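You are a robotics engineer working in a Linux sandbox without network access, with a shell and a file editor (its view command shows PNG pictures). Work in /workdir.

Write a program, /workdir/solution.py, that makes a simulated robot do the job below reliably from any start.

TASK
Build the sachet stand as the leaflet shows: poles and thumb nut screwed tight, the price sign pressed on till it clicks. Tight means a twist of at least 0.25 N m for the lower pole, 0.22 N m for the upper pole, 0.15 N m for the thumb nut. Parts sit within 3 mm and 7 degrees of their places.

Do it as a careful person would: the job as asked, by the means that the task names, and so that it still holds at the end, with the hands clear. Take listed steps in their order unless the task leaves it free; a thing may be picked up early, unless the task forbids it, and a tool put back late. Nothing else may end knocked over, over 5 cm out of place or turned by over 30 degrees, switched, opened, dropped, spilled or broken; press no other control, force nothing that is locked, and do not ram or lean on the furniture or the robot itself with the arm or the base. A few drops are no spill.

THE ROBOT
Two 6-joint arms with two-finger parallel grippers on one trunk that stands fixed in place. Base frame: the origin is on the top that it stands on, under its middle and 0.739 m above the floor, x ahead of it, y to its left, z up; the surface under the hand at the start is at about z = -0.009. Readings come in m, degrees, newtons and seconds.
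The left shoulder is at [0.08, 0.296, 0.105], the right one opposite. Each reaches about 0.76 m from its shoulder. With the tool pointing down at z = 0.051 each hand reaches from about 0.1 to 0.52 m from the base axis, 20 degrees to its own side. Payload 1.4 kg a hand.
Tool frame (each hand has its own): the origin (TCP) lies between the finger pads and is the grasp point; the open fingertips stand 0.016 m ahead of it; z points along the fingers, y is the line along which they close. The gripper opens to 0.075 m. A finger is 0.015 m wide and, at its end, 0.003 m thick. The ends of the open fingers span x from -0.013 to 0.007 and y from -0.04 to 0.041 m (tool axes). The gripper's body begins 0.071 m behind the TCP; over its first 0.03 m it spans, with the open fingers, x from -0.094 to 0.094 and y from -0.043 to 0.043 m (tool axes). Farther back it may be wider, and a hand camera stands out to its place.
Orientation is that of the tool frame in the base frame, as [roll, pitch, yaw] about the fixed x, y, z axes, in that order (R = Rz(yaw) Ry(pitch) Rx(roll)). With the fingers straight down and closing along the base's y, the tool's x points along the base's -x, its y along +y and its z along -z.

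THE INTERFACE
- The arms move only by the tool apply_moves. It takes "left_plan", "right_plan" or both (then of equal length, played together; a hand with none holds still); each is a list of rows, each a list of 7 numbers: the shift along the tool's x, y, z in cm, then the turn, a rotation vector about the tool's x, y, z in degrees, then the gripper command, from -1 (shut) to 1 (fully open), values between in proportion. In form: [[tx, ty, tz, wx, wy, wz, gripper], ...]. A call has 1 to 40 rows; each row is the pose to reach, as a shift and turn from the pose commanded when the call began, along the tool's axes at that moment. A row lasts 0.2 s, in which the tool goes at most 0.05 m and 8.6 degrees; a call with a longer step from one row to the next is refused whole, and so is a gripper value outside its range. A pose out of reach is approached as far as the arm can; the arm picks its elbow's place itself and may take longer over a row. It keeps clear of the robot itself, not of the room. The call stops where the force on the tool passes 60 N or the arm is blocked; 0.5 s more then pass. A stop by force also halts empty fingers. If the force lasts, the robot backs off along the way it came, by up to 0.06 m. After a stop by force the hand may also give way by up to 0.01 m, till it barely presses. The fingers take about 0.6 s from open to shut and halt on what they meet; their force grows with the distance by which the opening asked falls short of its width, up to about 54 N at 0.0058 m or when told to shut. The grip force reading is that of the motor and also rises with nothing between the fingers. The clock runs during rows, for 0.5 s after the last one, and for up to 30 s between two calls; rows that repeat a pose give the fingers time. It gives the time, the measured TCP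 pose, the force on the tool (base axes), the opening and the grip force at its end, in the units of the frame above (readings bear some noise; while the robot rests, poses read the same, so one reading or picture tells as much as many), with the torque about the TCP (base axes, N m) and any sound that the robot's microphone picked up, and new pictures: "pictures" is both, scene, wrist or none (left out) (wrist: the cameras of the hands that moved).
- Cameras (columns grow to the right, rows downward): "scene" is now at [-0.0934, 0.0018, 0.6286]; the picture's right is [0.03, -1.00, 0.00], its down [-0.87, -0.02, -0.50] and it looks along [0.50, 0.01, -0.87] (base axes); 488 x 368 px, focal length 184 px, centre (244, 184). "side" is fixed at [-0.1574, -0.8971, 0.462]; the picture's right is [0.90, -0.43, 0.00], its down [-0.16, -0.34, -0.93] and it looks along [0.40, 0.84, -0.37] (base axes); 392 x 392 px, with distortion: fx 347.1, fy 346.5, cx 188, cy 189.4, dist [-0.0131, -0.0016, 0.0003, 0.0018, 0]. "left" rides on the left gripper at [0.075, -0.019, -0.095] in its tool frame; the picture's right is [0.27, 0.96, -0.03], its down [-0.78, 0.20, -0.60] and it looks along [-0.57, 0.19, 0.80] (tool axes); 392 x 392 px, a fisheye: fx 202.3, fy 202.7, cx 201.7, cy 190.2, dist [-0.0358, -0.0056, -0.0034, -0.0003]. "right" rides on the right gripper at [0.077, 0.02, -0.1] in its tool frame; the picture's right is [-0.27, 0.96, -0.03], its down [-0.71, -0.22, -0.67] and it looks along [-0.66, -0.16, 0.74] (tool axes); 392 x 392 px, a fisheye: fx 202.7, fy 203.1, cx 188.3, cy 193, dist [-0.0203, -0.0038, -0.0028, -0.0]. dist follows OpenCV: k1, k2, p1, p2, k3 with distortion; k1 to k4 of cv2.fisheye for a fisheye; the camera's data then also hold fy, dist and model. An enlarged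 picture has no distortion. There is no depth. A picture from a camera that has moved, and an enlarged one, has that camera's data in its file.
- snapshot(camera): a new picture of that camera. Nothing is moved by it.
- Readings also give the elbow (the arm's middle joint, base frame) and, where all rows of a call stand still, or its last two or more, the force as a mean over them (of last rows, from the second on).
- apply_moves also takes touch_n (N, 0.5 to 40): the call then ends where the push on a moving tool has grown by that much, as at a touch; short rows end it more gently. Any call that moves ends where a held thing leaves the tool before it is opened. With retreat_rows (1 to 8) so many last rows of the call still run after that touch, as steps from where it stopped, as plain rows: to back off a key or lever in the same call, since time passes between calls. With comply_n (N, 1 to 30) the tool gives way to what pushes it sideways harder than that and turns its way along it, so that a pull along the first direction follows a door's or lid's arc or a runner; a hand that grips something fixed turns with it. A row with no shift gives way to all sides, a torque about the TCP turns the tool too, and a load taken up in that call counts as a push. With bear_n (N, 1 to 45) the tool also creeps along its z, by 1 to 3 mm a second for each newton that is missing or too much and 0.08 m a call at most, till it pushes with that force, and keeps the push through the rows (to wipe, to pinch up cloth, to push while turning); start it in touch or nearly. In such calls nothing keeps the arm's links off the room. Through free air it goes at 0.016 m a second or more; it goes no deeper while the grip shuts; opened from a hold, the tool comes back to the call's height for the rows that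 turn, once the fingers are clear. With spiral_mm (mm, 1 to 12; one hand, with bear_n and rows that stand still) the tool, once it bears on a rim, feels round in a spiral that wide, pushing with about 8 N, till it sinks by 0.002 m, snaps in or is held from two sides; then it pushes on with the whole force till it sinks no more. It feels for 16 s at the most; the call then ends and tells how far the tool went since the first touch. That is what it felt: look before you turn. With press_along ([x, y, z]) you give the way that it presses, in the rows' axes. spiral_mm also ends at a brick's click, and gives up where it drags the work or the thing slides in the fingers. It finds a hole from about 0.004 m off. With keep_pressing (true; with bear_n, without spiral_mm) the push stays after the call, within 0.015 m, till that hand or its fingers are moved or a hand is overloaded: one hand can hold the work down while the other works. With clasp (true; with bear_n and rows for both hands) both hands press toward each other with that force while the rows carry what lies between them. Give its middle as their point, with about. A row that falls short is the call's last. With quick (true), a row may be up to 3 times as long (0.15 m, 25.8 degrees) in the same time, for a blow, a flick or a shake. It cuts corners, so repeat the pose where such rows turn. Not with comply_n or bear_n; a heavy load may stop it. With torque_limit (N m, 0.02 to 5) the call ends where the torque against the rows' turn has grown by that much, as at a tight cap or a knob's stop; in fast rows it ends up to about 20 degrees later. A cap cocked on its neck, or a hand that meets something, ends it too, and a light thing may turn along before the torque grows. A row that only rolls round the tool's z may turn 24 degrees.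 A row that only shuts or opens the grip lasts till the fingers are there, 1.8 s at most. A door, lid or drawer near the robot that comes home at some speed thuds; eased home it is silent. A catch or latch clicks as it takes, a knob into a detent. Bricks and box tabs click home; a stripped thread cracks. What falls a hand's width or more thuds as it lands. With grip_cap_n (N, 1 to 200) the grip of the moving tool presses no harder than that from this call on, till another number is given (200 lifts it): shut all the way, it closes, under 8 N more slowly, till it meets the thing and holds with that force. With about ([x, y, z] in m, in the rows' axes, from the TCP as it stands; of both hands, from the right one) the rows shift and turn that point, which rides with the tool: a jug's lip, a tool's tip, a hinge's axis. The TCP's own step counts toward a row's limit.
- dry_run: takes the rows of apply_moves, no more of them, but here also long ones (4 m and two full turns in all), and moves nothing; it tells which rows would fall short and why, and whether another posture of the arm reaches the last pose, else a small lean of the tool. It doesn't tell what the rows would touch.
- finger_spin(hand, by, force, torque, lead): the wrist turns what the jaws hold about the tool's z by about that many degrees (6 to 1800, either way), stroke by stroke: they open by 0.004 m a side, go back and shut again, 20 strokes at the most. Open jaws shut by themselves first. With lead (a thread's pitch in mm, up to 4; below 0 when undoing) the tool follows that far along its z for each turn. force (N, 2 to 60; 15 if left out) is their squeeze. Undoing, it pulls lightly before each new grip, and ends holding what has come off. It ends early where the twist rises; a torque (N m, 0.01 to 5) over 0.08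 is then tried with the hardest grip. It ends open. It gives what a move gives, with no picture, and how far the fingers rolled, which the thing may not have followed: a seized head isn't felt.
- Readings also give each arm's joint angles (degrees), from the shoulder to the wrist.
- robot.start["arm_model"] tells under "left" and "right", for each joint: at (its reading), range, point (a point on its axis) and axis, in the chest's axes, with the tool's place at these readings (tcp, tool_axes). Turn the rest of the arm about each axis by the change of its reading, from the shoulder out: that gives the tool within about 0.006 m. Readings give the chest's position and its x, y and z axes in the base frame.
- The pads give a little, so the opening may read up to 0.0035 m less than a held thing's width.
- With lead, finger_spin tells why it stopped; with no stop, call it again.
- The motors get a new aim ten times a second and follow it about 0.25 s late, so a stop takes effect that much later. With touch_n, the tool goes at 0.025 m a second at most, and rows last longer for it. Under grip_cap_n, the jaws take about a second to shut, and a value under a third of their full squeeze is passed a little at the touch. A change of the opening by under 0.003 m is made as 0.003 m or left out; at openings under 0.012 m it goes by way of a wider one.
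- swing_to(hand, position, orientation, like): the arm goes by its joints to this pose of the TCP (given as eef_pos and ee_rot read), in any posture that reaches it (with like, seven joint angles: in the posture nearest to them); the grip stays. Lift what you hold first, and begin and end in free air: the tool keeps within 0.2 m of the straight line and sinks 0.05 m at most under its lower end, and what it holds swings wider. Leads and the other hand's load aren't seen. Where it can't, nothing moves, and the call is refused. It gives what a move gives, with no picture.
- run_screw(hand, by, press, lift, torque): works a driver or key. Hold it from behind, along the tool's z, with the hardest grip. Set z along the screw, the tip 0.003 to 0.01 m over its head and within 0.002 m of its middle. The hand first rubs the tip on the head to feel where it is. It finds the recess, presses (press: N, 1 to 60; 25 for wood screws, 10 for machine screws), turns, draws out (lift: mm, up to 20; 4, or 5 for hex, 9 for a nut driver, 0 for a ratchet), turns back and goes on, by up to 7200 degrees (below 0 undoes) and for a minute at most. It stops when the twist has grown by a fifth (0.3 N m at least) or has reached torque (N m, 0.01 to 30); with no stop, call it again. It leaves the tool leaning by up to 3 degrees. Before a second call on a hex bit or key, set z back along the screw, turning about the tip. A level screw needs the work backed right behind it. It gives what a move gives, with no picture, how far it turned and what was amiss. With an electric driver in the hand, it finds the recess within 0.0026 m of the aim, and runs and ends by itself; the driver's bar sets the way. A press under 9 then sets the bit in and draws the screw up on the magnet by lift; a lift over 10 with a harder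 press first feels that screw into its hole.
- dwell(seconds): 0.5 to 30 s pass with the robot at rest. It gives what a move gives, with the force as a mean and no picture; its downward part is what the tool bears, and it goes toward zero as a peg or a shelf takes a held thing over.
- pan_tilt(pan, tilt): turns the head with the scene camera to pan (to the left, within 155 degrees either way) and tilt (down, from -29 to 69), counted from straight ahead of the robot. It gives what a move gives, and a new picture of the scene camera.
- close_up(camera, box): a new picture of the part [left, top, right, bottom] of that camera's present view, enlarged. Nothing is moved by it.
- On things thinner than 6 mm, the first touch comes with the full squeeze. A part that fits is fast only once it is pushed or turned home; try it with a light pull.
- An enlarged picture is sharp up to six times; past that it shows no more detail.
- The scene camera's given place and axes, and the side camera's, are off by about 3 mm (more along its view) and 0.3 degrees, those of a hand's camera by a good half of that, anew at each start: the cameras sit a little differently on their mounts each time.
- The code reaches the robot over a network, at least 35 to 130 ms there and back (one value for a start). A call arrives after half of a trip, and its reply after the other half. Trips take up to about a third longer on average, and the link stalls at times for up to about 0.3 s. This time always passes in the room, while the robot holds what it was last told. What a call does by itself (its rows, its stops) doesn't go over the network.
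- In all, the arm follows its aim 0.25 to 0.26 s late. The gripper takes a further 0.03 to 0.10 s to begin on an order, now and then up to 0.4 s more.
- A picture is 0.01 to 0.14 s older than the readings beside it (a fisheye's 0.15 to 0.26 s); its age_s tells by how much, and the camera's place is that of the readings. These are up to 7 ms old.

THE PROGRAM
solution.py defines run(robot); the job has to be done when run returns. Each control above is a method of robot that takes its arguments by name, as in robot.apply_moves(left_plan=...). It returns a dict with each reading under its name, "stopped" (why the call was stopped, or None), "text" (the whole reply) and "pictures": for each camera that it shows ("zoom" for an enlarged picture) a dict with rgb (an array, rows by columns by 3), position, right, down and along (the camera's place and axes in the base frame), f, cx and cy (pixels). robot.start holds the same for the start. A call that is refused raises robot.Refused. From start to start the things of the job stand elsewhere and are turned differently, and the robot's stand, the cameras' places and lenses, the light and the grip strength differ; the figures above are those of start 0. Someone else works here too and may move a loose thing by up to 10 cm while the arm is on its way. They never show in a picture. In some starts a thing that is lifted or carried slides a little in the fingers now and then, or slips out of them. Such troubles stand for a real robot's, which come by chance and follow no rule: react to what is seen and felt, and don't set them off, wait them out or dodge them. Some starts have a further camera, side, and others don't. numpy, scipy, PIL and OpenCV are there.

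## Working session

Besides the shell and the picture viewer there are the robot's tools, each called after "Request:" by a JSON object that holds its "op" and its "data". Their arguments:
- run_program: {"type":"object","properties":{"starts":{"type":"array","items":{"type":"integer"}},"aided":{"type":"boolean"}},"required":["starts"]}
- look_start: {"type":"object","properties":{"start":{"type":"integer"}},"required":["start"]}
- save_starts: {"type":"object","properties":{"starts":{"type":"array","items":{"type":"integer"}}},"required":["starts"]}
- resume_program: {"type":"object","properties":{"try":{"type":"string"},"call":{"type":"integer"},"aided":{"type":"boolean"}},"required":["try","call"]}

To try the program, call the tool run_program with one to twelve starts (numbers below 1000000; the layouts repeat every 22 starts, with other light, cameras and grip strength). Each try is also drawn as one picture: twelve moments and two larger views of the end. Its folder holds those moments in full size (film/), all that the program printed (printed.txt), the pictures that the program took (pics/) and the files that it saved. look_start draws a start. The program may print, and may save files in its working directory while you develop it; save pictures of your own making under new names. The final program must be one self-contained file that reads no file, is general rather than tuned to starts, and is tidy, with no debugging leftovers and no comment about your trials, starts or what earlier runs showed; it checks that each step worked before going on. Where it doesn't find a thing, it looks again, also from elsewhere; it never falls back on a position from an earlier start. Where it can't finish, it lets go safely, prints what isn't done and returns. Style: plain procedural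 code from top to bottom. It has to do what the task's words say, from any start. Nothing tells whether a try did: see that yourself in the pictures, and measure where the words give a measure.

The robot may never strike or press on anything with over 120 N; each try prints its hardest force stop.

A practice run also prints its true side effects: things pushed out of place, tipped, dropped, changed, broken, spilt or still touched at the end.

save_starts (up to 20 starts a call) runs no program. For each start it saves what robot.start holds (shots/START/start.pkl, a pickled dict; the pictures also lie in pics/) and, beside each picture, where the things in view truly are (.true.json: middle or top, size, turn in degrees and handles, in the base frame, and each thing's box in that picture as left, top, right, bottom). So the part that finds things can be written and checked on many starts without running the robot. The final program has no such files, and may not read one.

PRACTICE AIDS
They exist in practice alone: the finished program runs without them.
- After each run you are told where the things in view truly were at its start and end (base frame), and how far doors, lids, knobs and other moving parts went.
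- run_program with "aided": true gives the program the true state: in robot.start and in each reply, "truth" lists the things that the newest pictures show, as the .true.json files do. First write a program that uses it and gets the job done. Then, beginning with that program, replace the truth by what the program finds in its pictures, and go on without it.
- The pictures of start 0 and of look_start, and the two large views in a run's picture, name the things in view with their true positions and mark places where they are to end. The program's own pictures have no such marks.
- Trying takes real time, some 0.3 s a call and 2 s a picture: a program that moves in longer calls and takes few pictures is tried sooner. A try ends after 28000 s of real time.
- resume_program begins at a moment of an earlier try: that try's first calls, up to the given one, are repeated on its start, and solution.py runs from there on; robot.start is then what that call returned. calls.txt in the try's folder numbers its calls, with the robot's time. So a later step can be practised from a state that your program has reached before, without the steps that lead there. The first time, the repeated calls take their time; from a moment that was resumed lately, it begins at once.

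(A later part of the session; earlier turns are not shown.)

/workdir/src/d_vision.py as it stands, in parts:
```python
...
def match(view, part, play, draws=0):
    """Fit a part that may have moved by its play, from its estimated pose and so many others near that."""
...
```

View /workdir/tmp/a.png

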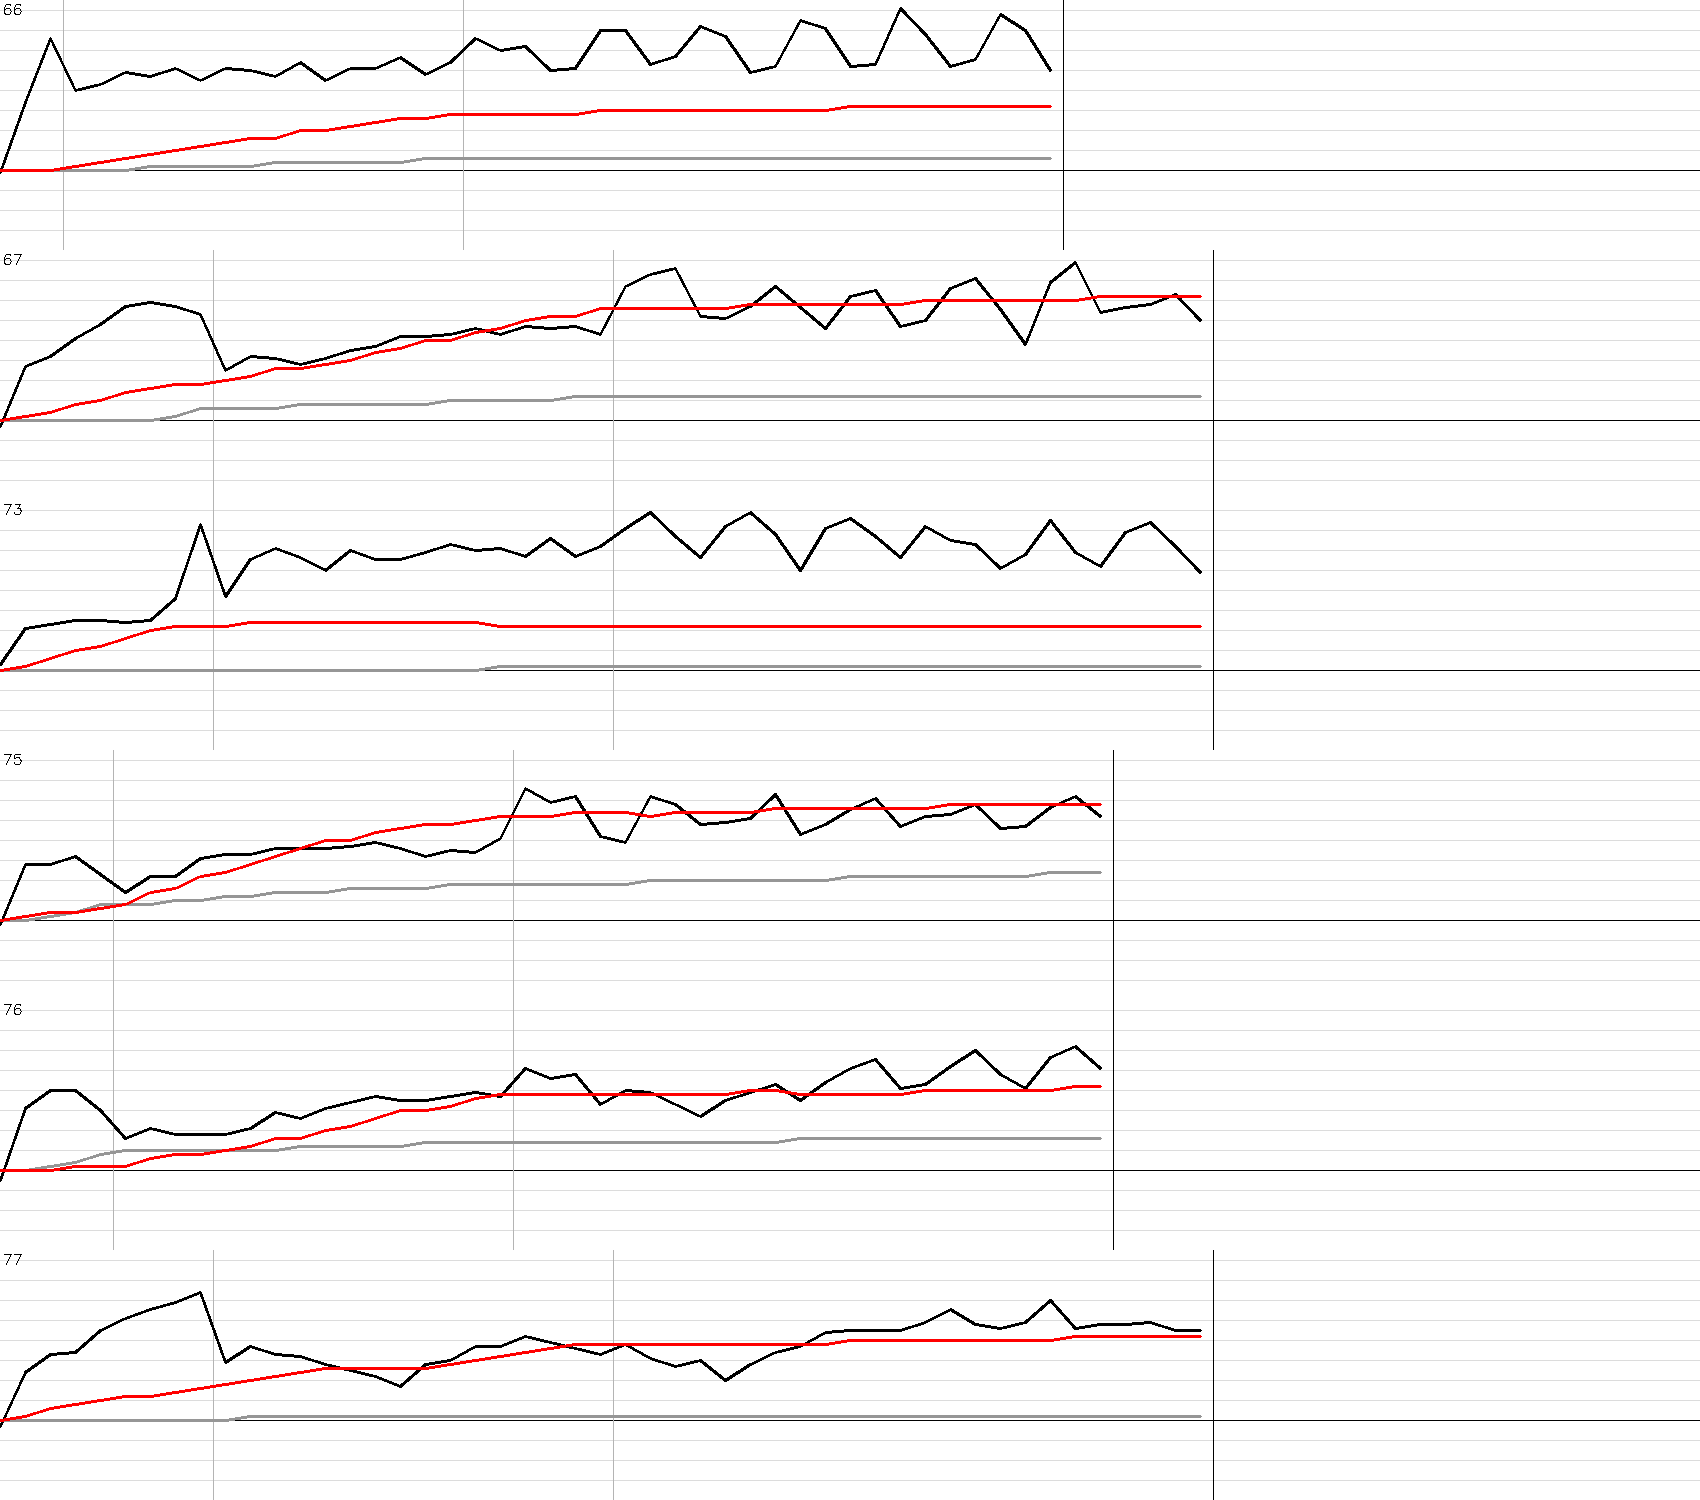

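```bash
cd /workdir && cat dev/yaw3.py; ls -la tmp/a.png; grep -E "YAW|TIGHT" runs/025_start73/dbg.txt | cut -c1-140 | head -70
```

```text
import sys,re,glob,ast,cv2,numpy as np
w=lambda a:(a+180)%360-180
panels=[]
for d in sorted(glob.glob('runs/%s_*'%sys.argv[1])):
    rows=[];marks=[]
    for l in open(d+'/dbg.txt'):
        m=re.match(r'\[(\d+)\] YAW (\S+) tool (\S+) (.*)',l)
        if m: rows.append((float(m[2]),float(m[3]),dict(ast.literal_eval(m[4]))))
        elif 'TIGHT' in l: marks.append((len(rows),0))
        elif 'STEP' in l and 'True' in l and rows: marks.append((len(rows),1))
        elif 'heard' in l: print(d,l[:8],l[l.index('heard'):].strip()[:40])
    im=np.full((250,1700,3),255,np.uint8); dx=min(25,1680//max(1,len(rows)))
    for v in range(-4,9): cv2.line(im,(0,170-v*20),(1700,170-v*20),(220,220,220) if v else (0,0,0))
    for k,big in marks: cv2.line(im,(k*dx-dx//2,0),(k*dx-dx//2,250),(0,0,0) if big else (180,180,180))
    st=[0]+[k for k,b in marks if b]
    cv2.polylines(im,[np.array([(k*dx,170-r[0]*200) for k,r in enumerate(rows)],np.int32)],0,(0,0,0),2)
    for (a,b,c),s in zip([('stand',None,(150,150,150)),('lower','stand',(0,0,255)),('upper','lower',(0,170,0)),('thumb','upper',(255,0,0))],[0]+st):
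        P=[(k,r[2][a]-(r[2][b] if b else 0)) for k,r in enumerate(rows) if k>=s and a in r[2] and (not b or b in r[2])]
        if P: cv2.polylines(im,[np.array([(k*dx,170+w(v-P[0][1])*4) for k,v in P],np.int32)],0,c,2)
    cv2.putText(im,d[-2:],(2,14),0,.5,(0,0,0)); panels.append(im)
cv2.imwrite('tmp/a.png',np.vstack(panels))
-rw-r--r-- 1 agent agent 62282 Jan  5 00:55 tmp/a.png
[216] YAW 0.03 tool -104.1 [('stand', 101.0), ('colla', -143.0), ('lower', 81.0), ('t', 406.3)]
[218] YAW 0.21 tool -105.0 [('stand', 101.0), ('colla', -143.0), ('lower', 80.0), ('t', 407.5)]
[220] YAW 0.23 tool -106.9 [('stand', 101.0), ('colla', -143.0), ('lower', 78.0), ('t', 408.7)]
[222] YAW 0.25 tool -108.9 [('stand', 101.0), ('colla', -143.0), ('lower', 76.0), ('t', 409.9)]
[224] YAW 0.25 tool -110.5 [('stand', 101.0), ('colla', -143.0), ('lower', 75.0), ('t', 411.1)]
[226] YAW 0.24 tool -112.6 [('stand', 101.0), ('colla', -143.0), ('lower', 73.0), ('t', 412.3)]
[228] YAW 0.25 tool -114.8 [('stand', 101.0), ('colla', -143.0), ('lower', 71.0), ('t', 413.4)]
[230] YAW 0.36 tool -115.9 [('stand', 101.0), ('colla', -143.0), ('lower', 70.0), ('t', 414.6)]
[232] YAW 0.73 tool -116.0 [('stand', 101.0), ('colla', -143.0), ('lower', 70.0), ('t', 415.8)]
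[232] TIGHT trace
[235] YAW 0.37 tool -116.5 [('stand', 101.0), ('colla', -143.0), ('lower', 70.0), ('t', 428.0)]
[238] YAW 0.55 tool -117.5 [('stand', 101.0), ('colla', -143.0), ('lower', 69.0), ('t', 440.2)]
[241] YAW 0.61 tool -118.4 [('stand', 101.0), ('colla', -143.0), ('lower', 69.0), ('t', 452.5)]
[244] YAW 0.56 tool -119.0 [('stand', 101.0), ('colla', -143.0), ('lower', 69.0), ('t', 464.7)]
[247] YAW 0.5 tool -119.5 [('stand', 101.0), ('colla', -143.0), ('lower', 69.0), ('t', 476.9)]
[250] YAW 0.6 tool -120.7 [('stand', 101.0), ('colla', -143.0), ('lower', 69.0), ('t', 489.1)]
[253] YAW 0.55 tool -121.4 [('stand', 101.0), ('colla', -143.0), ('lower', 69.0), ('t', 501.3)]
[256] YAW 0.55 tool -121.9 [('stand', 101.0), ('colla', -143.0), ('lower', 69.0), ('t', 513.5)]
[259] YAW 0.59 tool -122.4 [('stand', 101.0), ('colla', -143.0), ('lower', 69.0), ('t', 525.7)]
[262] YAW 0.63 tool -122.7 [('stand', 101.0), ('colla', -143.0), ('lower', 69.0), ('t', 537.9)]
[265] YAW 0.6 tool -123.0 [('stand', 101.0), ('colla', -143.0), ('lower', 69.0), ('t', 550.1)]
[268] YAW 0.61 tool -123.3 [('stand', 100.0), ('colla', -143.0), ('lower', 69.0), ('t', 562.3)]
[271] YAW 0.57 tool -123.5 [('stand', 100.0), ('colla', -143.0), ('lower', 69.0), ('t', 574.5)]
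[274] YAW 0.66 tool -124.0 [('stand', 100.0), ('colla', -143.0), ('lower', 69.0), ('t', 586.8)]
[277] YAW 0.57 tool -124.5 [('stand', 100.0), ('colla', -143.0), ('lower', 69.0), ('t', 599.0)]
[280] YAW 0.62 tool -124.8 [('stand', 100.0), ('colla', -143.0), ('lower', 69.0), ('t', 611.2)]
[280] TIGHT dwell
[282] YAW 0.71 tool -125.0 [('stand', 100.0), ('colla', -143.0), ('lower', 69.0), ('t', 612.7)]
[284] YAW 0.79 tool -125.0 [('stand', 100.0), ('colla', -143.0), ('lower', 69.0), ('t', 614.3)]
[286] YAW 0.67 tool -125.2 [('stand', 100.0), ('colla', -143.0), ('lower', 69.0), ('t', 615.9)]
[288] YAW 0.56 tool -125.3 [('stand', 100.0), ('colla', -143.0), ('lower', 69.0), ('t', 617.5)]
[290] YAW 0.72 tool -125.5 [('stand', 100.0), ('colla', -143.0), ('lower', 69.0), ('t', 619.1)]
[292] YAW 0.79 tool -125.4 [('stand', 100.0), ('colla', -143.0), ('lower', 69.0), ('t', 620.6)]
[294] YAW 0.68 tool -125.6 [('stand', 100.0), ('colla', -143.0), ('lower', 69.0), ('t', 622.2)]
[296] YAW 0.5 tool -125.6 [('stand', 100.0), ('colla', -143.0), ('lower', 69.0), ('t', 623.8)]
[298] YAW 0.71 tool -125.9 [('stand', 100.0), ('colla', -143.0), ('lower', 69.0), ('t', 625.4)]
[300] YAW 0.76 tool -125.9 [('stand', 100.0), ('colla', -143.0), ('lower', 69.0), ('t', 627.0)]
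[302] YAW 0.67 tool -126.1 [('stand', 100.0), ('colla', -143.0), ('lower', 69.0), ('t', 628.7)]
[304] YAW 0.56 tool -126.1 [('stand', 100.0), ('colla', -143.0), ('lower', 69.0), ('t', 630.2)]
[306] YAW 0.72 tool -126.4 [('stand', 100.0), ('colla', -143.0), ('lower', 69.0), ('t', 631.8)]
[308] YAW 0.65 tool -126.3 [('stand', 100.0), ('colla', -143.0), ('lower', 69.0), ('t', 633.4)]
[310] YAW 0.63 tool -126.6 [('stand', 100.0), ('colla', -143.0), ('lower', 69.0), ('t', 635.0)]
[312] YAW 0.51 tool -126.6 [('stand', 100.0), ('colla', -143.0), ('lower', 69.0), ('t', 636.5)]
[314] YAW 0.58 tool -126.8 [('stand', 100.0), ('colla', -143.0), ('lower', 69.0), ('t', 638.1)]
[316] YAW 0.75 tool -126.8 [('stand', 100.0), ('colla', -143.0), ('lower', 69.0), ('t', 639.7)]
[318] YAW 0.59 tool -126.9 [('stand', 100.0), ('colla', -143.0), ('lower', 69.0), ('t', 641.3)]
[320] YAW 0.52 tool -127.0 [('stand', 100.0), ('colla', -143.0), ('lower', 69.0), ('t', 642.9)]
[322] YAW 0.69 tool -127.3 [('stand', 100.0), ('colla', -143.0), ('lower', 69.0), ('t', 644.5)]
[324] YAW 0.74 tool -127.2 [('stand', 100.0), ('colla', -143.0), ('lower', 69.0), ('t', 646.1)]
[326] YAW 0.62 tool -127.4 [('stand', 100.0), ('colla', -143.0), ('lower', 69.0), ('t', 647.6)]
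[328] YAW 0.49 tool -127.5 [('stand', 100.0), ('colla', -143.0), ('lower', 69.0), ('t', 649.2)]
[328] TIGHT wobble
```

```bash
cd /workdir && for s in 73 66 67 75 76 77; do echo "== $s"; grep -E "TWIST" runs/025_start$s/dbg.txt | tail -42 | awk '{printf "%s:%s ", $3,$5}'; echo; grep YAW runs/025_start$s/dbg.txt | python -c "
import sys,re,ast
o=[]
for l in sys.stdin:
    m=re.match(r'\[(\d+)\] YAW (\S+) tool (\S+) (.*)',l); d=dict(ast.literal_eval(m[4]))
    o.append('%d(%s)'%((d['lower']-d['stand'])%360,m[2].replace('0.','.')))
print(' '.join(o))"; done
```

```text
== 73
5:0.02 5:0.08 5:0.04 5:0.06 5:0.03 5:0.04 5:0.02 5:0.07 5:0.06 5:0.07 5:0.08 5:0.07 5:0.05 5:0.07 5:0.06 5:0.07 5:0.05 5:0.0 5:0.05 5:0.08 5:0.04 5:0.02 5:0.06 5:0.04 5:0.06 5:0.07 5:0.06 5:0.02 5:0.05 5:0.03 5:0.05 5:0.06 5:0.09 5:-0.0 5:0.1 5:0.03 5:0.11 5:0.14 5:0.15 5:0.17 5:0.15 5:0.23 
340(.03) 339(.21) 337(.23) 335(.25) 334(.25) 332(.24) 330(.25) 329(.36) 329(.73) 329(.37) 328(.55) 328(.61) 328(.56) 328(.5) 328(.6) 328(.55) 328(.55) 328(.59) 328(.63) 328(.6) 329(.61) 329(.57) 329(.66) 329(.57) 329(.62) 329(.71) 329(.79) 329(.67) 329(.56) 329(.72) 329(.79) 329(.68) 329(.5) 329(.71) 329(.76) 329(.67) 329(.56) 329(.72) 329(.65) 329(.63) 329(.51) 329(.58) 329(.75) 329(.59) 329(.52) 329(.69) 329(.74) 329(.62) 329(.49)
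== 66
7:0.04 7:0.04 7:0.04 7:0.04 7:0.04 7:0.04 7:0.07 7:0.03 7:0.05 7:0.03 7:0.04 7:0.06 7:0.04 7:0.07 7:0.06 7:0.05 7:0.05 7:0.07 7:0.03 7:0.05 7:0.05 7:0.08 7:0.02 7:0.05 7:0.05 7:0.03 7:0.06 7:0.04 7:0.03 7:0.03 7:0.05 7:0.07 7:0.04 7:0.06 7:0.04 7:0.1 7:0.05 7:0.06 7:0.02 7:0.02 7:0.08 7:0.36 
268(-.01) 268(.34) 268(.66) 267(.4) 266(.43) 265(.49) 264(.47) 263(.51) 262(.45) 261(.51) 260(.5) 260(.47) 258(.54) 258(.45) 257(.51) 256(.51) 255(.56) 255(.48) 254(.54) 254(.66) 254(.6) 254(.62) 254(.5) 254(.51) 253(.7) 253(.7) 253(.53) 253(.57) 253(.72) 253(.67) 253(.49) 253(.52) 253(.75) 253(.71) 252(.52) 252(.53) 252(.81) 252(.68) 252(.52) 252(.55) 252(.78) 252(.7) 252(.5)
== 67
6:0.04 7:-0.05 7:0.05 7:0.04 7:0.03 7:0.07 7:-0.0 7:0.04 7:0.05 7:0.02 7:0.07 7:0.05 7:0.02 7:0.02 7:0.05 7:0.04 7:0.02 7:0.02 7:0.01 7:0.06 7:0.07 7:0.06 7:0.05 7:0.09 7:0.08 7:0.06 7:0.04 7:0.08 7:0.07 7:0.03 7:0.05 7:0.04 7:0.09 7:0.04 7:0.03 7:0.05 7:0.02 7:0.03 7:0.1 7:0.09 7:0.17 7:0.25 
92(-.03) 91(.27) 90(.32) 88(.41) 87(.48) 85(.57) 84(.59) 83(.57) 83(.53) 82(.25) 81(.32) 79(.31) 79(.28) 78(.31) 77(.35) 75(.37) 74(.42) 72(.42) 72(.43) 70(.46) 69(.43) 67(.47) 66(.46) 66(.47) 64(.43) 64(.67) 64(.73) 64(.76) 64(.52) 64(.51) 63(.57) 63(.67) 63(.56) 63(.46) 63(.62) 63(.65) 63(.47) 62(.5) 62(.66) 62(.71) 62(.55) 62(.38) 62(.69) 62(.79) 61(.54) 61(.56) 61(.58) 61(.63) 61(.5)
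== 75
5:0.05 5:0.03 5:0.05 5:0.06 5:0.04 6:0.04 6:0.07 6:0.04 6:0.06 6:0.02 6:0.05 6:0.07 6:0.06 6:0.06 6:0.09 6:0.03 6:0.04 6:0.03 6:0.06 6:0.06 6:0.05 6:0.07 6:0.03 6:0.08 6:0.07 6:0.04 6:0.02 6:0.06 6:0.08 6:0.05 6:0.01 6:0.04 6:0.03 6:0.01 6:0.03 6:0.07 6:0.05 6:0.07 6:0.03 6:0.13 6:0.14 6:0.25 
31(-.02) 30(.28) 29(.28) 29(.32) 28(.23) 27(.14) 24(.22) 23(.22) 20(.31) 19(.33) 17(.33) 15(.36) 13(.36) 11(.36) 11(.37) 9(.39) 8(.36) 7(.32) 7(.35) 6(.34) 5(.41) 5(.66) 5(.59) 4(.62) 4(.42) 4(.39) 5(.62) 4(.58) 4(.48) 4(.49) 4(.51) 3(.63) 3(.43) 3(.48) 3(.55) 3(.61) 3(.47) 3(.52) 2(.53) 2(.58) 2(.46) 2(.47) 2(.56) 2(.62) 2(.52)
== 76
0:0.04 1:0.05 2:0.05 3:0.03 4:0.03 5:0.03 6:0.31 
11(-.05) 11(.31) 11(.4) 10(.4) 10(.3) 10(.16) 8(.21) 7(.18) 7(.18) 6(.18) 5(.21) 3(.29) 3(.26) 1(.31) 0(.34) 358(.37) 356(.35) 356(.35) 355(.37) 353(.39) 352(.37) 352(.51) 352(.46) 352(.48) 352(.33) 352(.4) 352(.39) 352(.33) 352(.27) 352(.35) 351(.39) 351(.43) 352(.35) 352(.44) 352(.51) 352(.55) 352(.41) 351(.43) 351(.52) 351(.6) 351(.48) 351(.41) 351(.56) 350(.62) 350(.51)
== 77
3:0.02 4:0.04 5:0.03 6:0.02 6:0.04 6:0.05 6:0.06 6:0.06 6:0.07 6:0.04 6:0.03 6:0.05 6:0.03 6:0.01 6:0.05 6:0.04 6:0.06 6:0.08 6:0.04 6:0.05 6:0.06 6:0.04 6:0.04 6:0.01 6:0.09 6:0.04 6:0.04 6:0.03 6:0.1 6:0.06 6:0.05 6:0.05 6:0.0 6:0.05 6:0.05 6:0.05 6:0.09 6:0.16 6:0.18 6:0.13 6:0.17 6:0.21 
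273(-.03) 272(.24) 270(.33) 269(.34) 268(.45) 267(.51) 267(.55) 266(.59) 265(.64) 264(.29) 263(.37) 262(.33) 261(.32) 260(.28) 260(.25) 260(.22) 260(.17) 260(.28) 259(.3) 258(.37) 257(.37) 256(.42) 255(.39) 254(.36) 254(.33) 254(.38) 254(.31) 254(.27) 254(.3) 254(.2) 254(.28) 254(.34) 254(.37) 254(.44) 253(.45) 253(.45) 253(.45) 253(.49) 253(.55) 253(.48) 253(.46) 253(.49) 253(.6) 252(.46) 252(.48) 252(.48) 252(.49) 252(.45) 252(.45)
```

```bash
cd /workdir && ls runs/025_start67; tail -30 runs/025_start67/printed.txt | cut -c1-300; cat dev/yaw.py; cat dev/e5.py
```

```text
calls.txt
ck_0062.pkl
ck_0095.pkl
dbg.txt
events.pkl
film
film.png
fit_0016_001.jpg
fit_0017_002.jpg
fit_0018_003.jpg
fit_0019_004.jpg
fit_0022_005.jpg
fit_0023_006.jpg
fit_0024_007.jpg
fit_0025_008.jpg
fit_0027_009.jpg
fit_0028_010.jpg
fit_0029_011.jpg
fit_0030_012.jpg
fit_0033_013.jpg
fit_0034_014.jpg
fit_0035_015.jpg
fit_0036_016.jpg
fit_0040_017.jpg
fit_0041_018.jpg
fit_0042_019.jpg
fit_0043_020.jpg
fit_0046_021.jpg
fit_0047_022.jpg
fit_0048_023.jpg
fit_0051_024.jpg
fit_0052_025.jpg
fit_0053_026.jpg
fit_0054_027.jpg
fit_0056_028.jpg
fit_0057_029.jpg
fit_0058_030.jpg
fit_0059_031.jpg
fit_0063_032.jpg
fit_0064_033.jpg
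fit_0065_034.jpg
fit_0067_035.jpg
fit_0069_036.jpg
fit_0073_037.jpg
fit_0074_038.jpg
fit_0076_039.jpg
fit_0077_040.jpg
fit_0078_041.jpg
fit_0079_042.jpg
fit_0081_043.jpg
fit_0082_044.jpg
fit_0084_045.jpg
fit_0092_046.jpg
fit_0093_047.jpg
fit_0094_048.jpg
fit_0095_049.jpg
fit_0097_050.jpg
fit_0097_051.jpg
fit_0100_052.jpg
fit_0101_053.jpg
fit_0102_054.jpg
fit_0103_055.jpg
fit_0105_056.jpg
fit_0107_057.jpg
fit_0112_058.jpg
fit_0114_059.jpg
fit_0121_060.jpg
fit_0122_061.jpg
fit_0124_062.jpg
fit_0126_063.jpg
fit_0130_064.jpg
fit_0131_065.jpg
fit_0132_066.jpg
fit_0134_067.jpg
fit_0135_068.jpg
fit_0136_069.jpg
fit_0137_070.jpg
fit_0138_071.jpg
fit_0139_072.jpg
fit_0141_073.jpg
fit_0142_074.jpg
fit_0143_075.jpg
fit_0144_076.jpg
fit_0145_077.jpg
fit_0146_078.jpg
fit_0148_079.jpg
fit_0160_080.jpg
fit_0161_081.jpg
fit_0174_082.jpg
fit_0175_083.jpg
fit_0188_084.jpg
fit_0189_085.jpg
fit_0301_086.jpg
fit_0302_087.jpg
fit_0303_088.jpg
fit_0424_089.jpg
fit_0425_090.jpg
fit_0426_091.jpg
fit_0427_092.jpg
pics
printed.txt
scan_0011.pkl
solution.py
calls 427 real s 892
import sys,re,glob,ast
for d in sorted(glob.glob('runs/%s_*'%sys.argv[1])):
    rows=[];out=[]
    for l in open(d+'/dbg.txt'):
        m=re.match(r'\[(\d+)\] YAW (\S+) tool (\S+) (.*)',l)
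        if m: rows.append((float(m[2]),float(m[3]),dict(ast.literal_eval(m[4]))))
        elif 'TIGHT' in l: done=rows; rows=[]; out.append(done)
        elif 'STEP' in l or 'TWIST' in l: rows=[]
    print(d[-2:])
    for r in out:
        w=lambda a:(a+180)%360-180
        s=' '.join('%d'%round(x[0]*100) for x in r[1:])
        t=''.join(' %s%d'%(k[0],-w(r[-1][2][k]-r[0][2][k])) for k in ('stand','lower','upper','thumb') if k in r[0][2] and k in r[-1][2])
        print('   tool%d'%-w(r[-1][1]-r[0][1])+t,'|',s)
_tighten, _twist = tighten, twist
def tighten(*a):
    D.watch = True; twist(a[0])
    try: return _tighten(*a)
    finally: twist(a[0]); D.watch = False
def twist(arm):
    v = _twist(arm)
    if getattr(D, 'watch', False):
        dbg('YAW', round(v, 2), 'tool', round(heading(where(arm)[:, 0]), 1), [(t['name'][:5], t['yaw']) for t in truth(('foot', 'lower pole', 'upper pole', 'nut'))])
    return v
```

```bash
cd /workdir && for s in 66 67 69 75 76 77; do echo "== $s"; grep -E "YAW|STEP" runs/024_start$s/dbg.txt | python -c "
import sys,re,ast,itertools
o=[]
for l in sys.stdin:
    m=re.match(r'\[(\d+)\] YAW (\S+) tool (\S+) (.*)',l)
    if not m: o.append(('|',0)); continue
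    d=dict(ast.literal_eval(m[4]))
    if 'lower' in d and 'stand' in d: o.append((int((d['lower']-d['stand'])%360),float(m[2])))
s=[]
for k,g in itertools.groupby(o,lambda x:x[0]):
    g=[x[1] for x in g]; s.append('|' if k=='|' else '%dx%d(%d)'%(k,len(g),100*sum(g)/len(g)))
print(' '.join(s))"; done; tail -5 runs/025_start67/calls.txt | cut -c1-200
```

```text
== 66
| 337x1(7) 336x1(47) 334x1(56) 331x1(63) 329x5(65) 328x3(49) 327x1(90) 326x1(96) 325x2(95) 324x4(-6) 325x2(-78) 326x1(-78) 328x1(-72) 332x1(-51) 336x1(-39) 340x1(-26) 344x1(-15) 326x1(-19) 327x2(-64) 328x1(-67) 330x3(-27) 329x2(59) 328x3(69) 327x3(76) 326x2(71) 325x3(72) 324x2(69) | 324x3(24) 323x2(42) 322x2(47) 321x2(33) 320x2(41) 319x1(20) 320x1(34) 319x1(66) 318x1(72) 316x1(86) 315x1(89) 313x2(57) | 313x3(20) 312x5(67) 311x3(64) 310x1(92) 309x6(5) 310x10(-10) 309x1(-4) 310x3(2) 309x1(2) 310x12(26) 309x1(61) |
== 67
| 63x2(26) 62x10(59) 61x5(25) 62x5(-71) 63x2(-71) 64x1(-72) 63x1(-74) 64x3(-66) 65x7(6) 64x7(72) 63x4(62) 62x1(80) | 63x4(27) 62x1(17) 63x1(17) 62x3(66) 61x2(86) 60x4(50) | 60x2(21) 59x1(63) 60x1(59) 59x4(64) 58x4(97) 57x3(-6) 58x8(-14) 57x3(-9) 58x5(-8) 57x1(-6) 58x1(-7) 57x1(5) 58x1(6) 57x5(10) 58x1(28) 57x1(27) 58x2(40) 57x1(61) |
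== 69
| 144x6(44) 143x6(54) 142x4(69) 141x9(52) 140x5(60) 139x2(18) 140x3(-66) 141x4(-57) 142x3(-69) 143x4(-61) 144x2(-28) 143x1(44) 144x1(65) 143x1(53) 144x1(73) 143x3(81) 142x7(54) 141x2(43) | 141x3(36) 140x1(72) 141x1(80) 140x2(92) 139x2(83) 138x1(93) 137x2(62) | 137x3(42) 136x1(55) 137x6(45) 136x2(80) 135x3(65) 134x3(37) 135x1(60) 134x45(3) |
== 75
| 35x1(-5) 33x1(31) 31x1(37) 30x1(34) 29x5(33) 27x1(56) 26x3(55) 25x2(63) 24x1(4) 25x3(-48) 26x1(-52) 27x1(-41) 28x1(-41) 29x1(-38) 32x1(-28) 35x1(-19) 39x1(-9) 42x1(-8) 45x1(-7) 48x1(-4) 50x1(-5) 51x2(-2) 48x1(4) 45x1(8) 42x1(6) 40x1(8) 37x1(11) 34x1(22) 32x1(28) 30x1(35) 29x1(37) 28x2(42) 27x1(50) 26x1(48) 25x1(52) 26x1(48) 25x1(39) | 18x2(18) 17x1(33) 18x1(14) 17x2(43) 16x1(40) 15x1(45) 13x1(54) 11x2(58) 10x2(64) 9x2(43) | 9x6(27) 8x3(64) 7x15(-2) 8x1(-4) 7x2(6) 8x2(20) 7x6(4) 8x1(17) 7x1(19) 8x1(22) 7x5(15) |
== 76
| 229x1(2) 228x1(30) 226x1(36) 225x3(42) 224x3(37) 223x1(59) 221x1(67) 220x3(56) 219x3(1) 220x4(-38) 221x2(-44) 222x4(-43) 223x1(-45) 224x1(-41) 228x1(-31) 231x1(-21) 230x1(24) 228x1(31) 226x1(43) 225x2(44) 224x2(39) 223x1(41) 224x2(39) 223x2(40) 222x4(46) 221x1(33) | 222x5(5) 221x2(14) 220x4(19) 219x3(25) 218x3(28) 217x1(34) 216x4(33) 215x1(45) 214x1(46) 212x1(56) 211x1(56) 210x3(39) | 210x2(15) 209x3(25) 208x3(45) 207x4(43) 206x3(66) 205x1(73) 204x6(15) 205x3(-14) 204x17(-1) 205x6(16) 204x3(40) |
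== 77
| 184x1(-2) 183x3(28) 182x1(39) 181x1(46) 180x1(50) 179x1(61) 178x5(37) 177x5(47) 176x1(33) 177x8(36) 176x10(3) 177x4(-50) 178x5(-36) 179x9(26) 178x6(41) 177x3(29) | 175x1(-5) 174x1(40) 173x1(36) 172x1(47) 171x1(54) 170x1(60) 169x1(60) 168x4(42) 167x4(40) 166x3(54) 165x7(36) 164x3(67) 163x4(37) | 163x5(16) 162x4(58) 161x9(37) 160x45(10) 159x1(64) |
423 720.7 s apply_moves
424 720.8 s close_up
425 720.9 s close_up
426 721.0 s close_up
427 721.1 s close_up
```

```bash
cd /workdir && cat dev/sub.py && cat src/f_motion.py
```

```text
def sub(f,*pairs):
    s=open(f).read()
    for a,b in pairs:
        assert a in s,(f,a); s=s.replace(a,b)
    open(f,'w').write(s)
def setfn(f,text):
    """replace top-level functions by name (or append)"""
    import re
    s=open(f).read()
    for blk in re.split(r'\n\n\n(?=def )',text.strip('\n')):
        name=re.match(r'def (\w+)',blk).group(1)
        m=re.search(r'^def %s\(.*?(?=\n\n\n\S|\Z)'%name,s,re.S|re.M)
        s=(s[:m.start()]+blk+s[m.end():]) if m else s.rstrip('\n')+'\n\n\n'+blk
    open(f,'w').write(s.rstrip('\n')+'\n')
def movefn(f,name,before):
    import re
    s=open(f).read()
    m=re.search(r'^def %s\(.*?(?=\n\n\n\S|\n*\Z)'%name,s,re.S|re.M); blk=m.group(0)
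    s=s[:m.start()-3]+s[m.end():]
    i=s.index('def %s('%before); s=s[:i]+blk+'\n\n\n'+s[i:]
    open(f,'w').write(s.rstrip('\n')+'\n')


# ---------------------------------------------------------------- moving

def beads(link, start, end, radius, count):
    return [(link, *point, radius) for point in np.linspace(start, end, count)]


def finger_beads():
    rows = [(13, -3, 2, 3), (8, -8, 3, 3), (2, -13, 4, 3.2), (-6, -19, 4, 4), (-16, -26, 4, 5.5), (-28, -35, 4, 7.5), (-44, -50, 4, 10),
            (-60, -72, 5, 11)]
    return np.array([(x, radius * 0.7 - 0.6, z, radius) for z, back, count, radius in rows for x in np.linspace(7 - radius, back, count)]) * MM


FINGER_BEADS = finger_beads()
ARM_BEADS = np.array(
    beads(1, (0, 0, 70), (0, 0, 264), 55, 5) + beads(2, (30, 0, 45), (245, 0, 60), 52, 6) + beads(3, (0, 0, -40), (0, 0, -74), 44, 2)
    + beads(3, (35, 0, -70), (60, 0, -70), 40, 2) + beads(5, (-44, 0, -170), (-44, 0, -105), 35, 4)
    + beads(5, (0, 0, -125), (60, 0, -118), 16, 4) + beads(5, (88, -18, -110), (88, 18, -110), 23, 2)
    + [bead for x in (-81, -56, -30, -4) for bead in beads(5, (x, -31, -83), (x, 31, -83), 16, 4)])
OPEN_HAND = [(5, body) for body in hand_solids(75, 3)]
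MAST = [(np.eye(4), disc(50, 0, 100), 1), (shift(0, 0, 0.1) @ turn("y", -14), disc(30, 0, 600), 1)]


def things(spared):
    """What stands on and round the table, as (pose, body, growth)."""
    return [(where(W.table) @ T, body, 1) for T, body in W.scenery + W.clutter] + [
        (where(part), body, size()) for part in W.parts for body in part.kind.bodies
        if part.found and not any(part is other for other in spared)]


def obstacles(arm, spared, parked=False):
    """Everything that this arm must not touch; the other arm is taken where it is, or else as parked."""
    bodies = things([*spared] + [part for part in W.parts if part.parent is arm])
    other = other_arm(arm)
    links = link_poses(other.base.pose, parking(other) if parked else true_joints(other, other.q))
    return bodies + [(links[k], body, 1) for k, body in ARM_SOLIDS + OPEN_HAND]


def distance_to(bodies, points):
    """How far each point is from the nearest of the bodies; 0.2 m at the most."""
    flat = points.reshape(-1, 3).T.astype(np.float32, order="C")
    nearest, low, high = np.full(flat.shape[1], 0.2, np.float32), flat.min(1), flat.max(1)
    for T, body, growth in bodies:
        middle = T[:3, 3] + T[:3, :3] @ body.middle * growth
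        if norm(middle - middle.clip(low, high)) < norm(body.half) + 0.12:
            x, y, z = np.abs(np.float32(T[:3, :3].T) @ (flat - np.float32(middle)[:, None]))
            x, y, z = (value - float(half * growth) for value, half in zip((np.sqrt(x * x + y * y), 0, z) if body.turned else (x, y, z), body.half))
            outside = np.sqrt(np.maximum(x, 0) ** 2 + np.maximum(y, 0) ** 2 + np.maximum(z, 0) ** 2)
            nearest = np.minimum(nearest, outside + np.minimum(np.maximum(np.maximum(x, y), z), 0))
    return nearest.reshape(points.shape[:-1])


def clearance(arm, q, bodies, opening=None, load=True):
    """For each set of true joint angles, the least distance to the bodies, to the table and to the robot itself."""
    links = link_poses(arm.base.pose, np.atleast_2d(q))
    finger = FINGER_BEADS + [0, (arm.opening if opening is None else opening) / 2, 0, 0]
    hand = [finger, finger * [1, -1, 1, 1]]
    for part in W.parts:
        if part.parent is arm and load:
            points = carry(scaled(part.pose), part.kind.corners[::max(3, len(part.kind.corners) // 24) | 1])
            hand.append(np.c_[points, np.zeros(len(points))])
    groups = [(k, ARM_BEADS[ARM_BEADS[:, 0] == k, 1:] * MM) for k in (1, 2, 3, 5)] + [(5, np.vstack(hand))]
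    points = np.concatenate([carry(links[k], group[:, :3]) for k, group in groups], axis=1)
    radii, wrist = np.concatenate([group[:, 3] for _, group in groups]), (ARM_BEADS[:, 0] < 3).sum()
    own = distance_to(MAST, points)
    own[:, -1] = np.minimum(own[:, -1], (inverse(links[0]) @ links[4])[:, 0, 3] - 0.04)  # the wrist stays ahead of the shoulder's axis
    for k, body in ARM_SOLIDS[:3]:
        own[:, wrist:] = np.minimum(own[:, wrist:], distance_to([(np.eye(4), body, 1)], carry(inverse(links[k]), points[:, wrist:])))
    return [(distance - radii).min(1) for distance in (distance_to(bodies, points), points[..., 2] - W.table.pose[2, 3], own)]


def other_arm(arm):
    return W.arms[arm is W.arms[0]]


def true_joints(arm, q):
    return q + joint_errors(arm, q) @ W.x


def read_joints(arm, q):
    """What the motors read when the joints truly stand at q."""
    return q - joint_errors(arm, q) @ W.x


def order(control, **arguments):
    """Run one of the robot's controls and take in its readings."""
    W.reply = getattr(W.robot, control)(**arguments)
    for sound in re.findall(r"\b(click|snap|pop)\b", W.reply["text"].partition("heard")[2].partition("\n")[0]):
        W.clicked = sound != "pop"
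    for arm in W.arms:
        note_joints(arm, joints_for(arm.nominal, read_pose(W.reply, arm.name)))
        arm.opening = W.reply[arm.name + "_grip_width"]
    return W.reply


def send(arm, aims, **options):
    """Command the tool through these poses, one a row where a row can go so far. False if the robot stopped on the way."""
    aims = list(aims)
    while aims:
        rows, row = [], np.zeros(6)
        while aims and len(rows) < 40 and norm(row[3:]) < 140 * DEG:
            step = gap(np.eye(4), inverse(arm.aim) @ aims[0]) - row
            excess = max(1, norm(step[:3]) / 0.045, norm(step[3:]) / (8 * DEG))
            row, aims = row + step / excess, aims if excess > 1 else aims[1:]
            rows.append([*(row[:3] * 100).tolist(), *(row[3:] / DEG).tolist(), arm.grip])
        reply = order("apply_moves", **{arm.name + "_plan": rows}, **options)
        arm.aim, arm.gripped = arm.aim @ nudged(np.eye(4), row), arm.grip
        if reply["stopped"] or "out of reach" in reply["text"]:
            short = norm((read_pose(reply, arm.name) - arm.aim)[:3, 3]) > 0.02
            relax(arm)
            if reply["stopped"] or short:
                return False
    return True


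def between(arm, start, end, stride, swivel):
    """Joint angles from start (left out) to end, such that the tool goes so far (m, degrees) at most from one to the next."""
    tools = link_poses(arm.nominal, np.linspace(start, end, 13))[5]
    steps = np.array([gap(A, B) for A, B in zip(tools, tools[1:])])
    count = 12 * max(norm(steps[:, :3], axis=1).max() / stride, norm(steps[:, 3:], axis=1).max() / (swivel * DEG))
    return np.linspace(start, end, int(max(count, np.abs(end - start).max() / (1.5 * swivel))) + 2)[1:]


def follow(arm, path, rest=1, free=True, **options):
    """Lead the motors along a path of joint angles, aiming as far ahead of it as their friction holds them back."""
    start = last = arm.q
    lead, sense, aims = joints_for(arm.nominal, arm.aim) - start, np.zeros(6), []
    for q in path:
        going, (back, forth) = np.abs(q - last) > 0.08, friction(arm, q)
        sense, last = np.where(going, np.sign(q - last), sense), np.where(going, q, last)
        lead = np.where(going, np.where(sense > 0, forth, back), lead)
        aims.append(np.clip(q + lead, *JOINT_RANGE))
    if not send(arm, link_poses(arm.nominal, np.array(aims + aims[-1:] * rest))[5], **options):
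        return False
    short = np.clip(path[-1] - arm.q, -0.4, 0.4)
    if free and rest and not options and norm(W.reply[arm.name + "_contact_force"]) < 6:
        arm.drag = np.clip(arm.drag + np.array([sense < 0, sense > 0]) * short * 0.5, -0.7, 0.7)
    return True


def raised(arm, q, rise, back=0):
    """Joint angles that lift the tool from q and draw it back along its fingers."""
    return joints_for(arm.nominal, shift(0, 0, rise) @ link_poses(arm.nominal, q)[5] @ shift(0, 0, -back))


def route(arm, goal):
    """Stops for the true joint angles on a way to the goal that keeps clear of everything, or None."""
    ends, bodies = np.array([true_joints(arm, arm.q), goal]), obstacles(arm, ())
    tight, places = np.array(clearance(arm, ends, bodies)) - 1.5 * MM, link_poses(arm.nominal, ends)[5][:, :3, 3]

    def clear(start, end):
        path = between(arm, start, end, 0.02, 8)
        away = norm(link_poses(arm.nominal, path)[5][:, None, :3, 3] - places, axis=2)
        wanted = (np.minimum(tight[:, None], 12 * MM) + 0.15 * np.maximum(away - 0.04, 0)).min(2)
        wanted[2] = min(tight[2].min(), 15 * MM)
        return (clearance(arm, path, bodies) >= np.minimum(wanted, 22 * MM)).all()

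    trees = [[[q]] for q in ends]
    ideas, stops = [detours(arm, tree) for tree in trees], list(ends) if clear(*ends) else None
    for side in [0, 1] * 300:
        if stops:
            break
        way, q = next(ideas[side])
        q = np.clip(q, *(JOINT_RANGE + [[3], [-3]] + W.x[arm.offset]))
        if not np.isnan(q).any() and clear(way[-1], q):
            trees[side].append(way + [q])
            nearest = sorted(trees[1 - side], key=lambda other: norm((other[-1] - q)[:5]))[:4]
            stops = next(((way + [q] + other[::-1])[::1 - 2 * side] for other in nearest if clear(q, other[-1])), None)
    for k in range(len(stops or ()) - 2, 0, -1):
        if clear(stops[k - 1], stops[k + 1]):
            del stops[k]
    return stops and stops[1:]


def travel(arm, goal, rest=3):
    """Bring the arm through free air to these true joint angles."""
    stops = route(arm, goal)
    if stops is None:
        return False
    stops = [read_joints(arm, stop) for stop in stops]
    whole = follow(arm, np.vstack([between(arm, a, b, 0.032, 5) for a, b in zip([arm.q] + stops, stops)]), rest)
    dbg('MISS', np.abs(arm.q - stops[-1]).max().round(1), rest)
    if whole and np.abs(arm.q - stops[-1]).max() > 1.5:
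        relax(arm)
    return whole


def parking(arm):
    """Joint angles that fold the arm out of the other's way."""
    return np.array([-12.0, -25, 85, 80, 0, 0])


def viewpoints(arm, places, worth, height):
    """Free postures with the tool above a height, best first, and which of the places the hand's camera faces from each."""
    q = W.random.uniform([-110, -20, 60, 20, -45, -110], [60, 40, 125, 85, 45, 110], (5000, 6)) * [arm.side, 1, 1, 1, 1, 1]
    tools = link_poses(arm.base.pose, q)[5]
    eyes = tools @ arm.camera.pose
    seen = carry(inverse(eyes), places)
    distance = norm(seen, axis=2)
    good = (seen[..., 2] > 0.7 * distance) & (seen[..., 1] < -0.05 * distance) & (distance < 0.42)
    keep = np.argsort(-worth(good, eyes) * (tools[:, 2, 3] > height), kind="stable")[:300]
    keep = keep[np.min(clearance(arm, q[keep], obstacles(arm, ())), axis=0) > 0.055]
    return q[keep], good[keep]


def calibrate(arm, views):
    """Look at the coloured parts from very different postures, which shows the errors of the arm and of its camera."""
    parts = [part for part in W.parts if part.found and part.kind.colour in PAINTS]
    places, done = np.array([where(part)[:3, 3] for part in parts]).reshape(-1, 3), [true_joints(arm, arm.q)]
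    q, good = viewpoints(arm, places, lambda good, _: np.minimum(good.sum(1), 4), 0.1)
    worth = np.minimum(good.sum(1), 4)
    for _ in range(min(3 * views, len(q))):
        best = np.argmax(worth * np.min([norm((q - other) * [1, 2, 1, 1, 1.5, 0.6], axis=1) for other in done], axis=0))
        worth[best] = 0
        if len(done) <= views and travel(arm, q[best]):
            done.append(q[best])
            distance = norm(places - where(arm.camera)[:3, 3], axis=1)
            for k in sorted(np.flatnonzero(good[best]), key=lambda k: (parts[k].name == "hook", distance[k]))[:4]:
                look(arm.camera, parts[k], draws=8 * (len(done) < 4))


def friction(arm, q):
    """By how many degrees each joint trails its aim at q, going backward and going forward."""
    reach = 0.79 * np.sin(q[1] * DEG) + 0.5 * np.sin((q[1] + q[2] - 14) * DEG)
    hand = 0.13 * np.sin((180 - q[1] - q[2] - q[3]) * DEG)
    band = [0.3, 0.3 + 0.9 * abs(reach + hand), 0.95, 0.5 + 5.5 * abs(hand), 0.62 + 0.7 * abs(np.sin(q[4] * DEG)), 0.52]
    return np.outer([-1, 1], band) - [0, 0.05, 0.15, 0, 0, 0] + arm.drag


def relax(arm):
    """Command the pose that the tool has got to, so that it presses on nothing and the command is known."""
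    pose = read_pose(W.reply, arm.name)
    with contextlib.suppress(W.robot.Refused):
        order("swing_to", hand=arm.name, position=W.reply[arm.name + "_eef_pos"], orientation=W.reply[arm.name + "_ee_rot"])
    arm.aim = pose


def park(arm):
    return np.abs(true_joints(arm, arm.q) - parking(arm)).max() < 3 or travel(arm, parking(arm), 0)


def allowed(arm, tool):
    """Whether the robot lets the tool go to a true pose near its own body; a pose that it refuses is barred from then on."""
    q = joints_for(arm.base.pose, tool)
    if min(clearance(arm, q, obstacles(arm, W.parts))[::2]) > 0.04:
        return True
    folded = read_joints(arm, q) + [-arm.side, -1, 2, 2, 0, 0]
    steps = [gap(np.eye(4), inverse(arm.aim) @ T) for T in link_poses(arm.nominal, np.linspace(arm.q, folded, 7))[5]]
    rows = [[*(step[:3] * 100).tolist(), *(step[3:] / DEG).tolist(), arm.grip] for step in steps[1:]]
    try:
        answer = W.robot.dry_run(**{arm.name + "_plan": rows})["text"]
    except W.robot.Refused:
        return True
    if "last pose" in answer and "body" in answer:
        arm.barred.append(q)
        return False
    return True


def lookout(arm, choice):
    """Joint angles that leave the head a good view of the table; the two choices hide different spots."""
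    return np.array([[-15.0 if arm.side > 0 else 0.0, 0, 60, 80, 0, 0], [12.0 * arm.side, -30, 85, 80, 0, 0]][choice])


def detours(arm, ways):
    """Ideas for leading one of these ways on by a stop: first straight up or back from their start, then at random."""
    start = ways[0][0]
    for way in (0.04, 0), (0, 0.06), (0.1, 0), (0.05, 0.09), (0.2, 0):
        yield ways[0], raised(arm, start, *way)
    while True:
        way = ways[W.random.integers(len(ways))]
        yield way, way[-1] - [0, 22, 0, 0, 0, 0]
        yield way, way[-1] * [1, 0, 0, 0, 0, 1] + W.random.uniform([0, -35, 55, 30, 0, 0], [0, 10, 110, 85, 0, 0])
        yield way, way[-1] + W.random.normal(0, [8, 8, 10, 15, 15, 25]) * W.random.uniform(0.3, 2)
```

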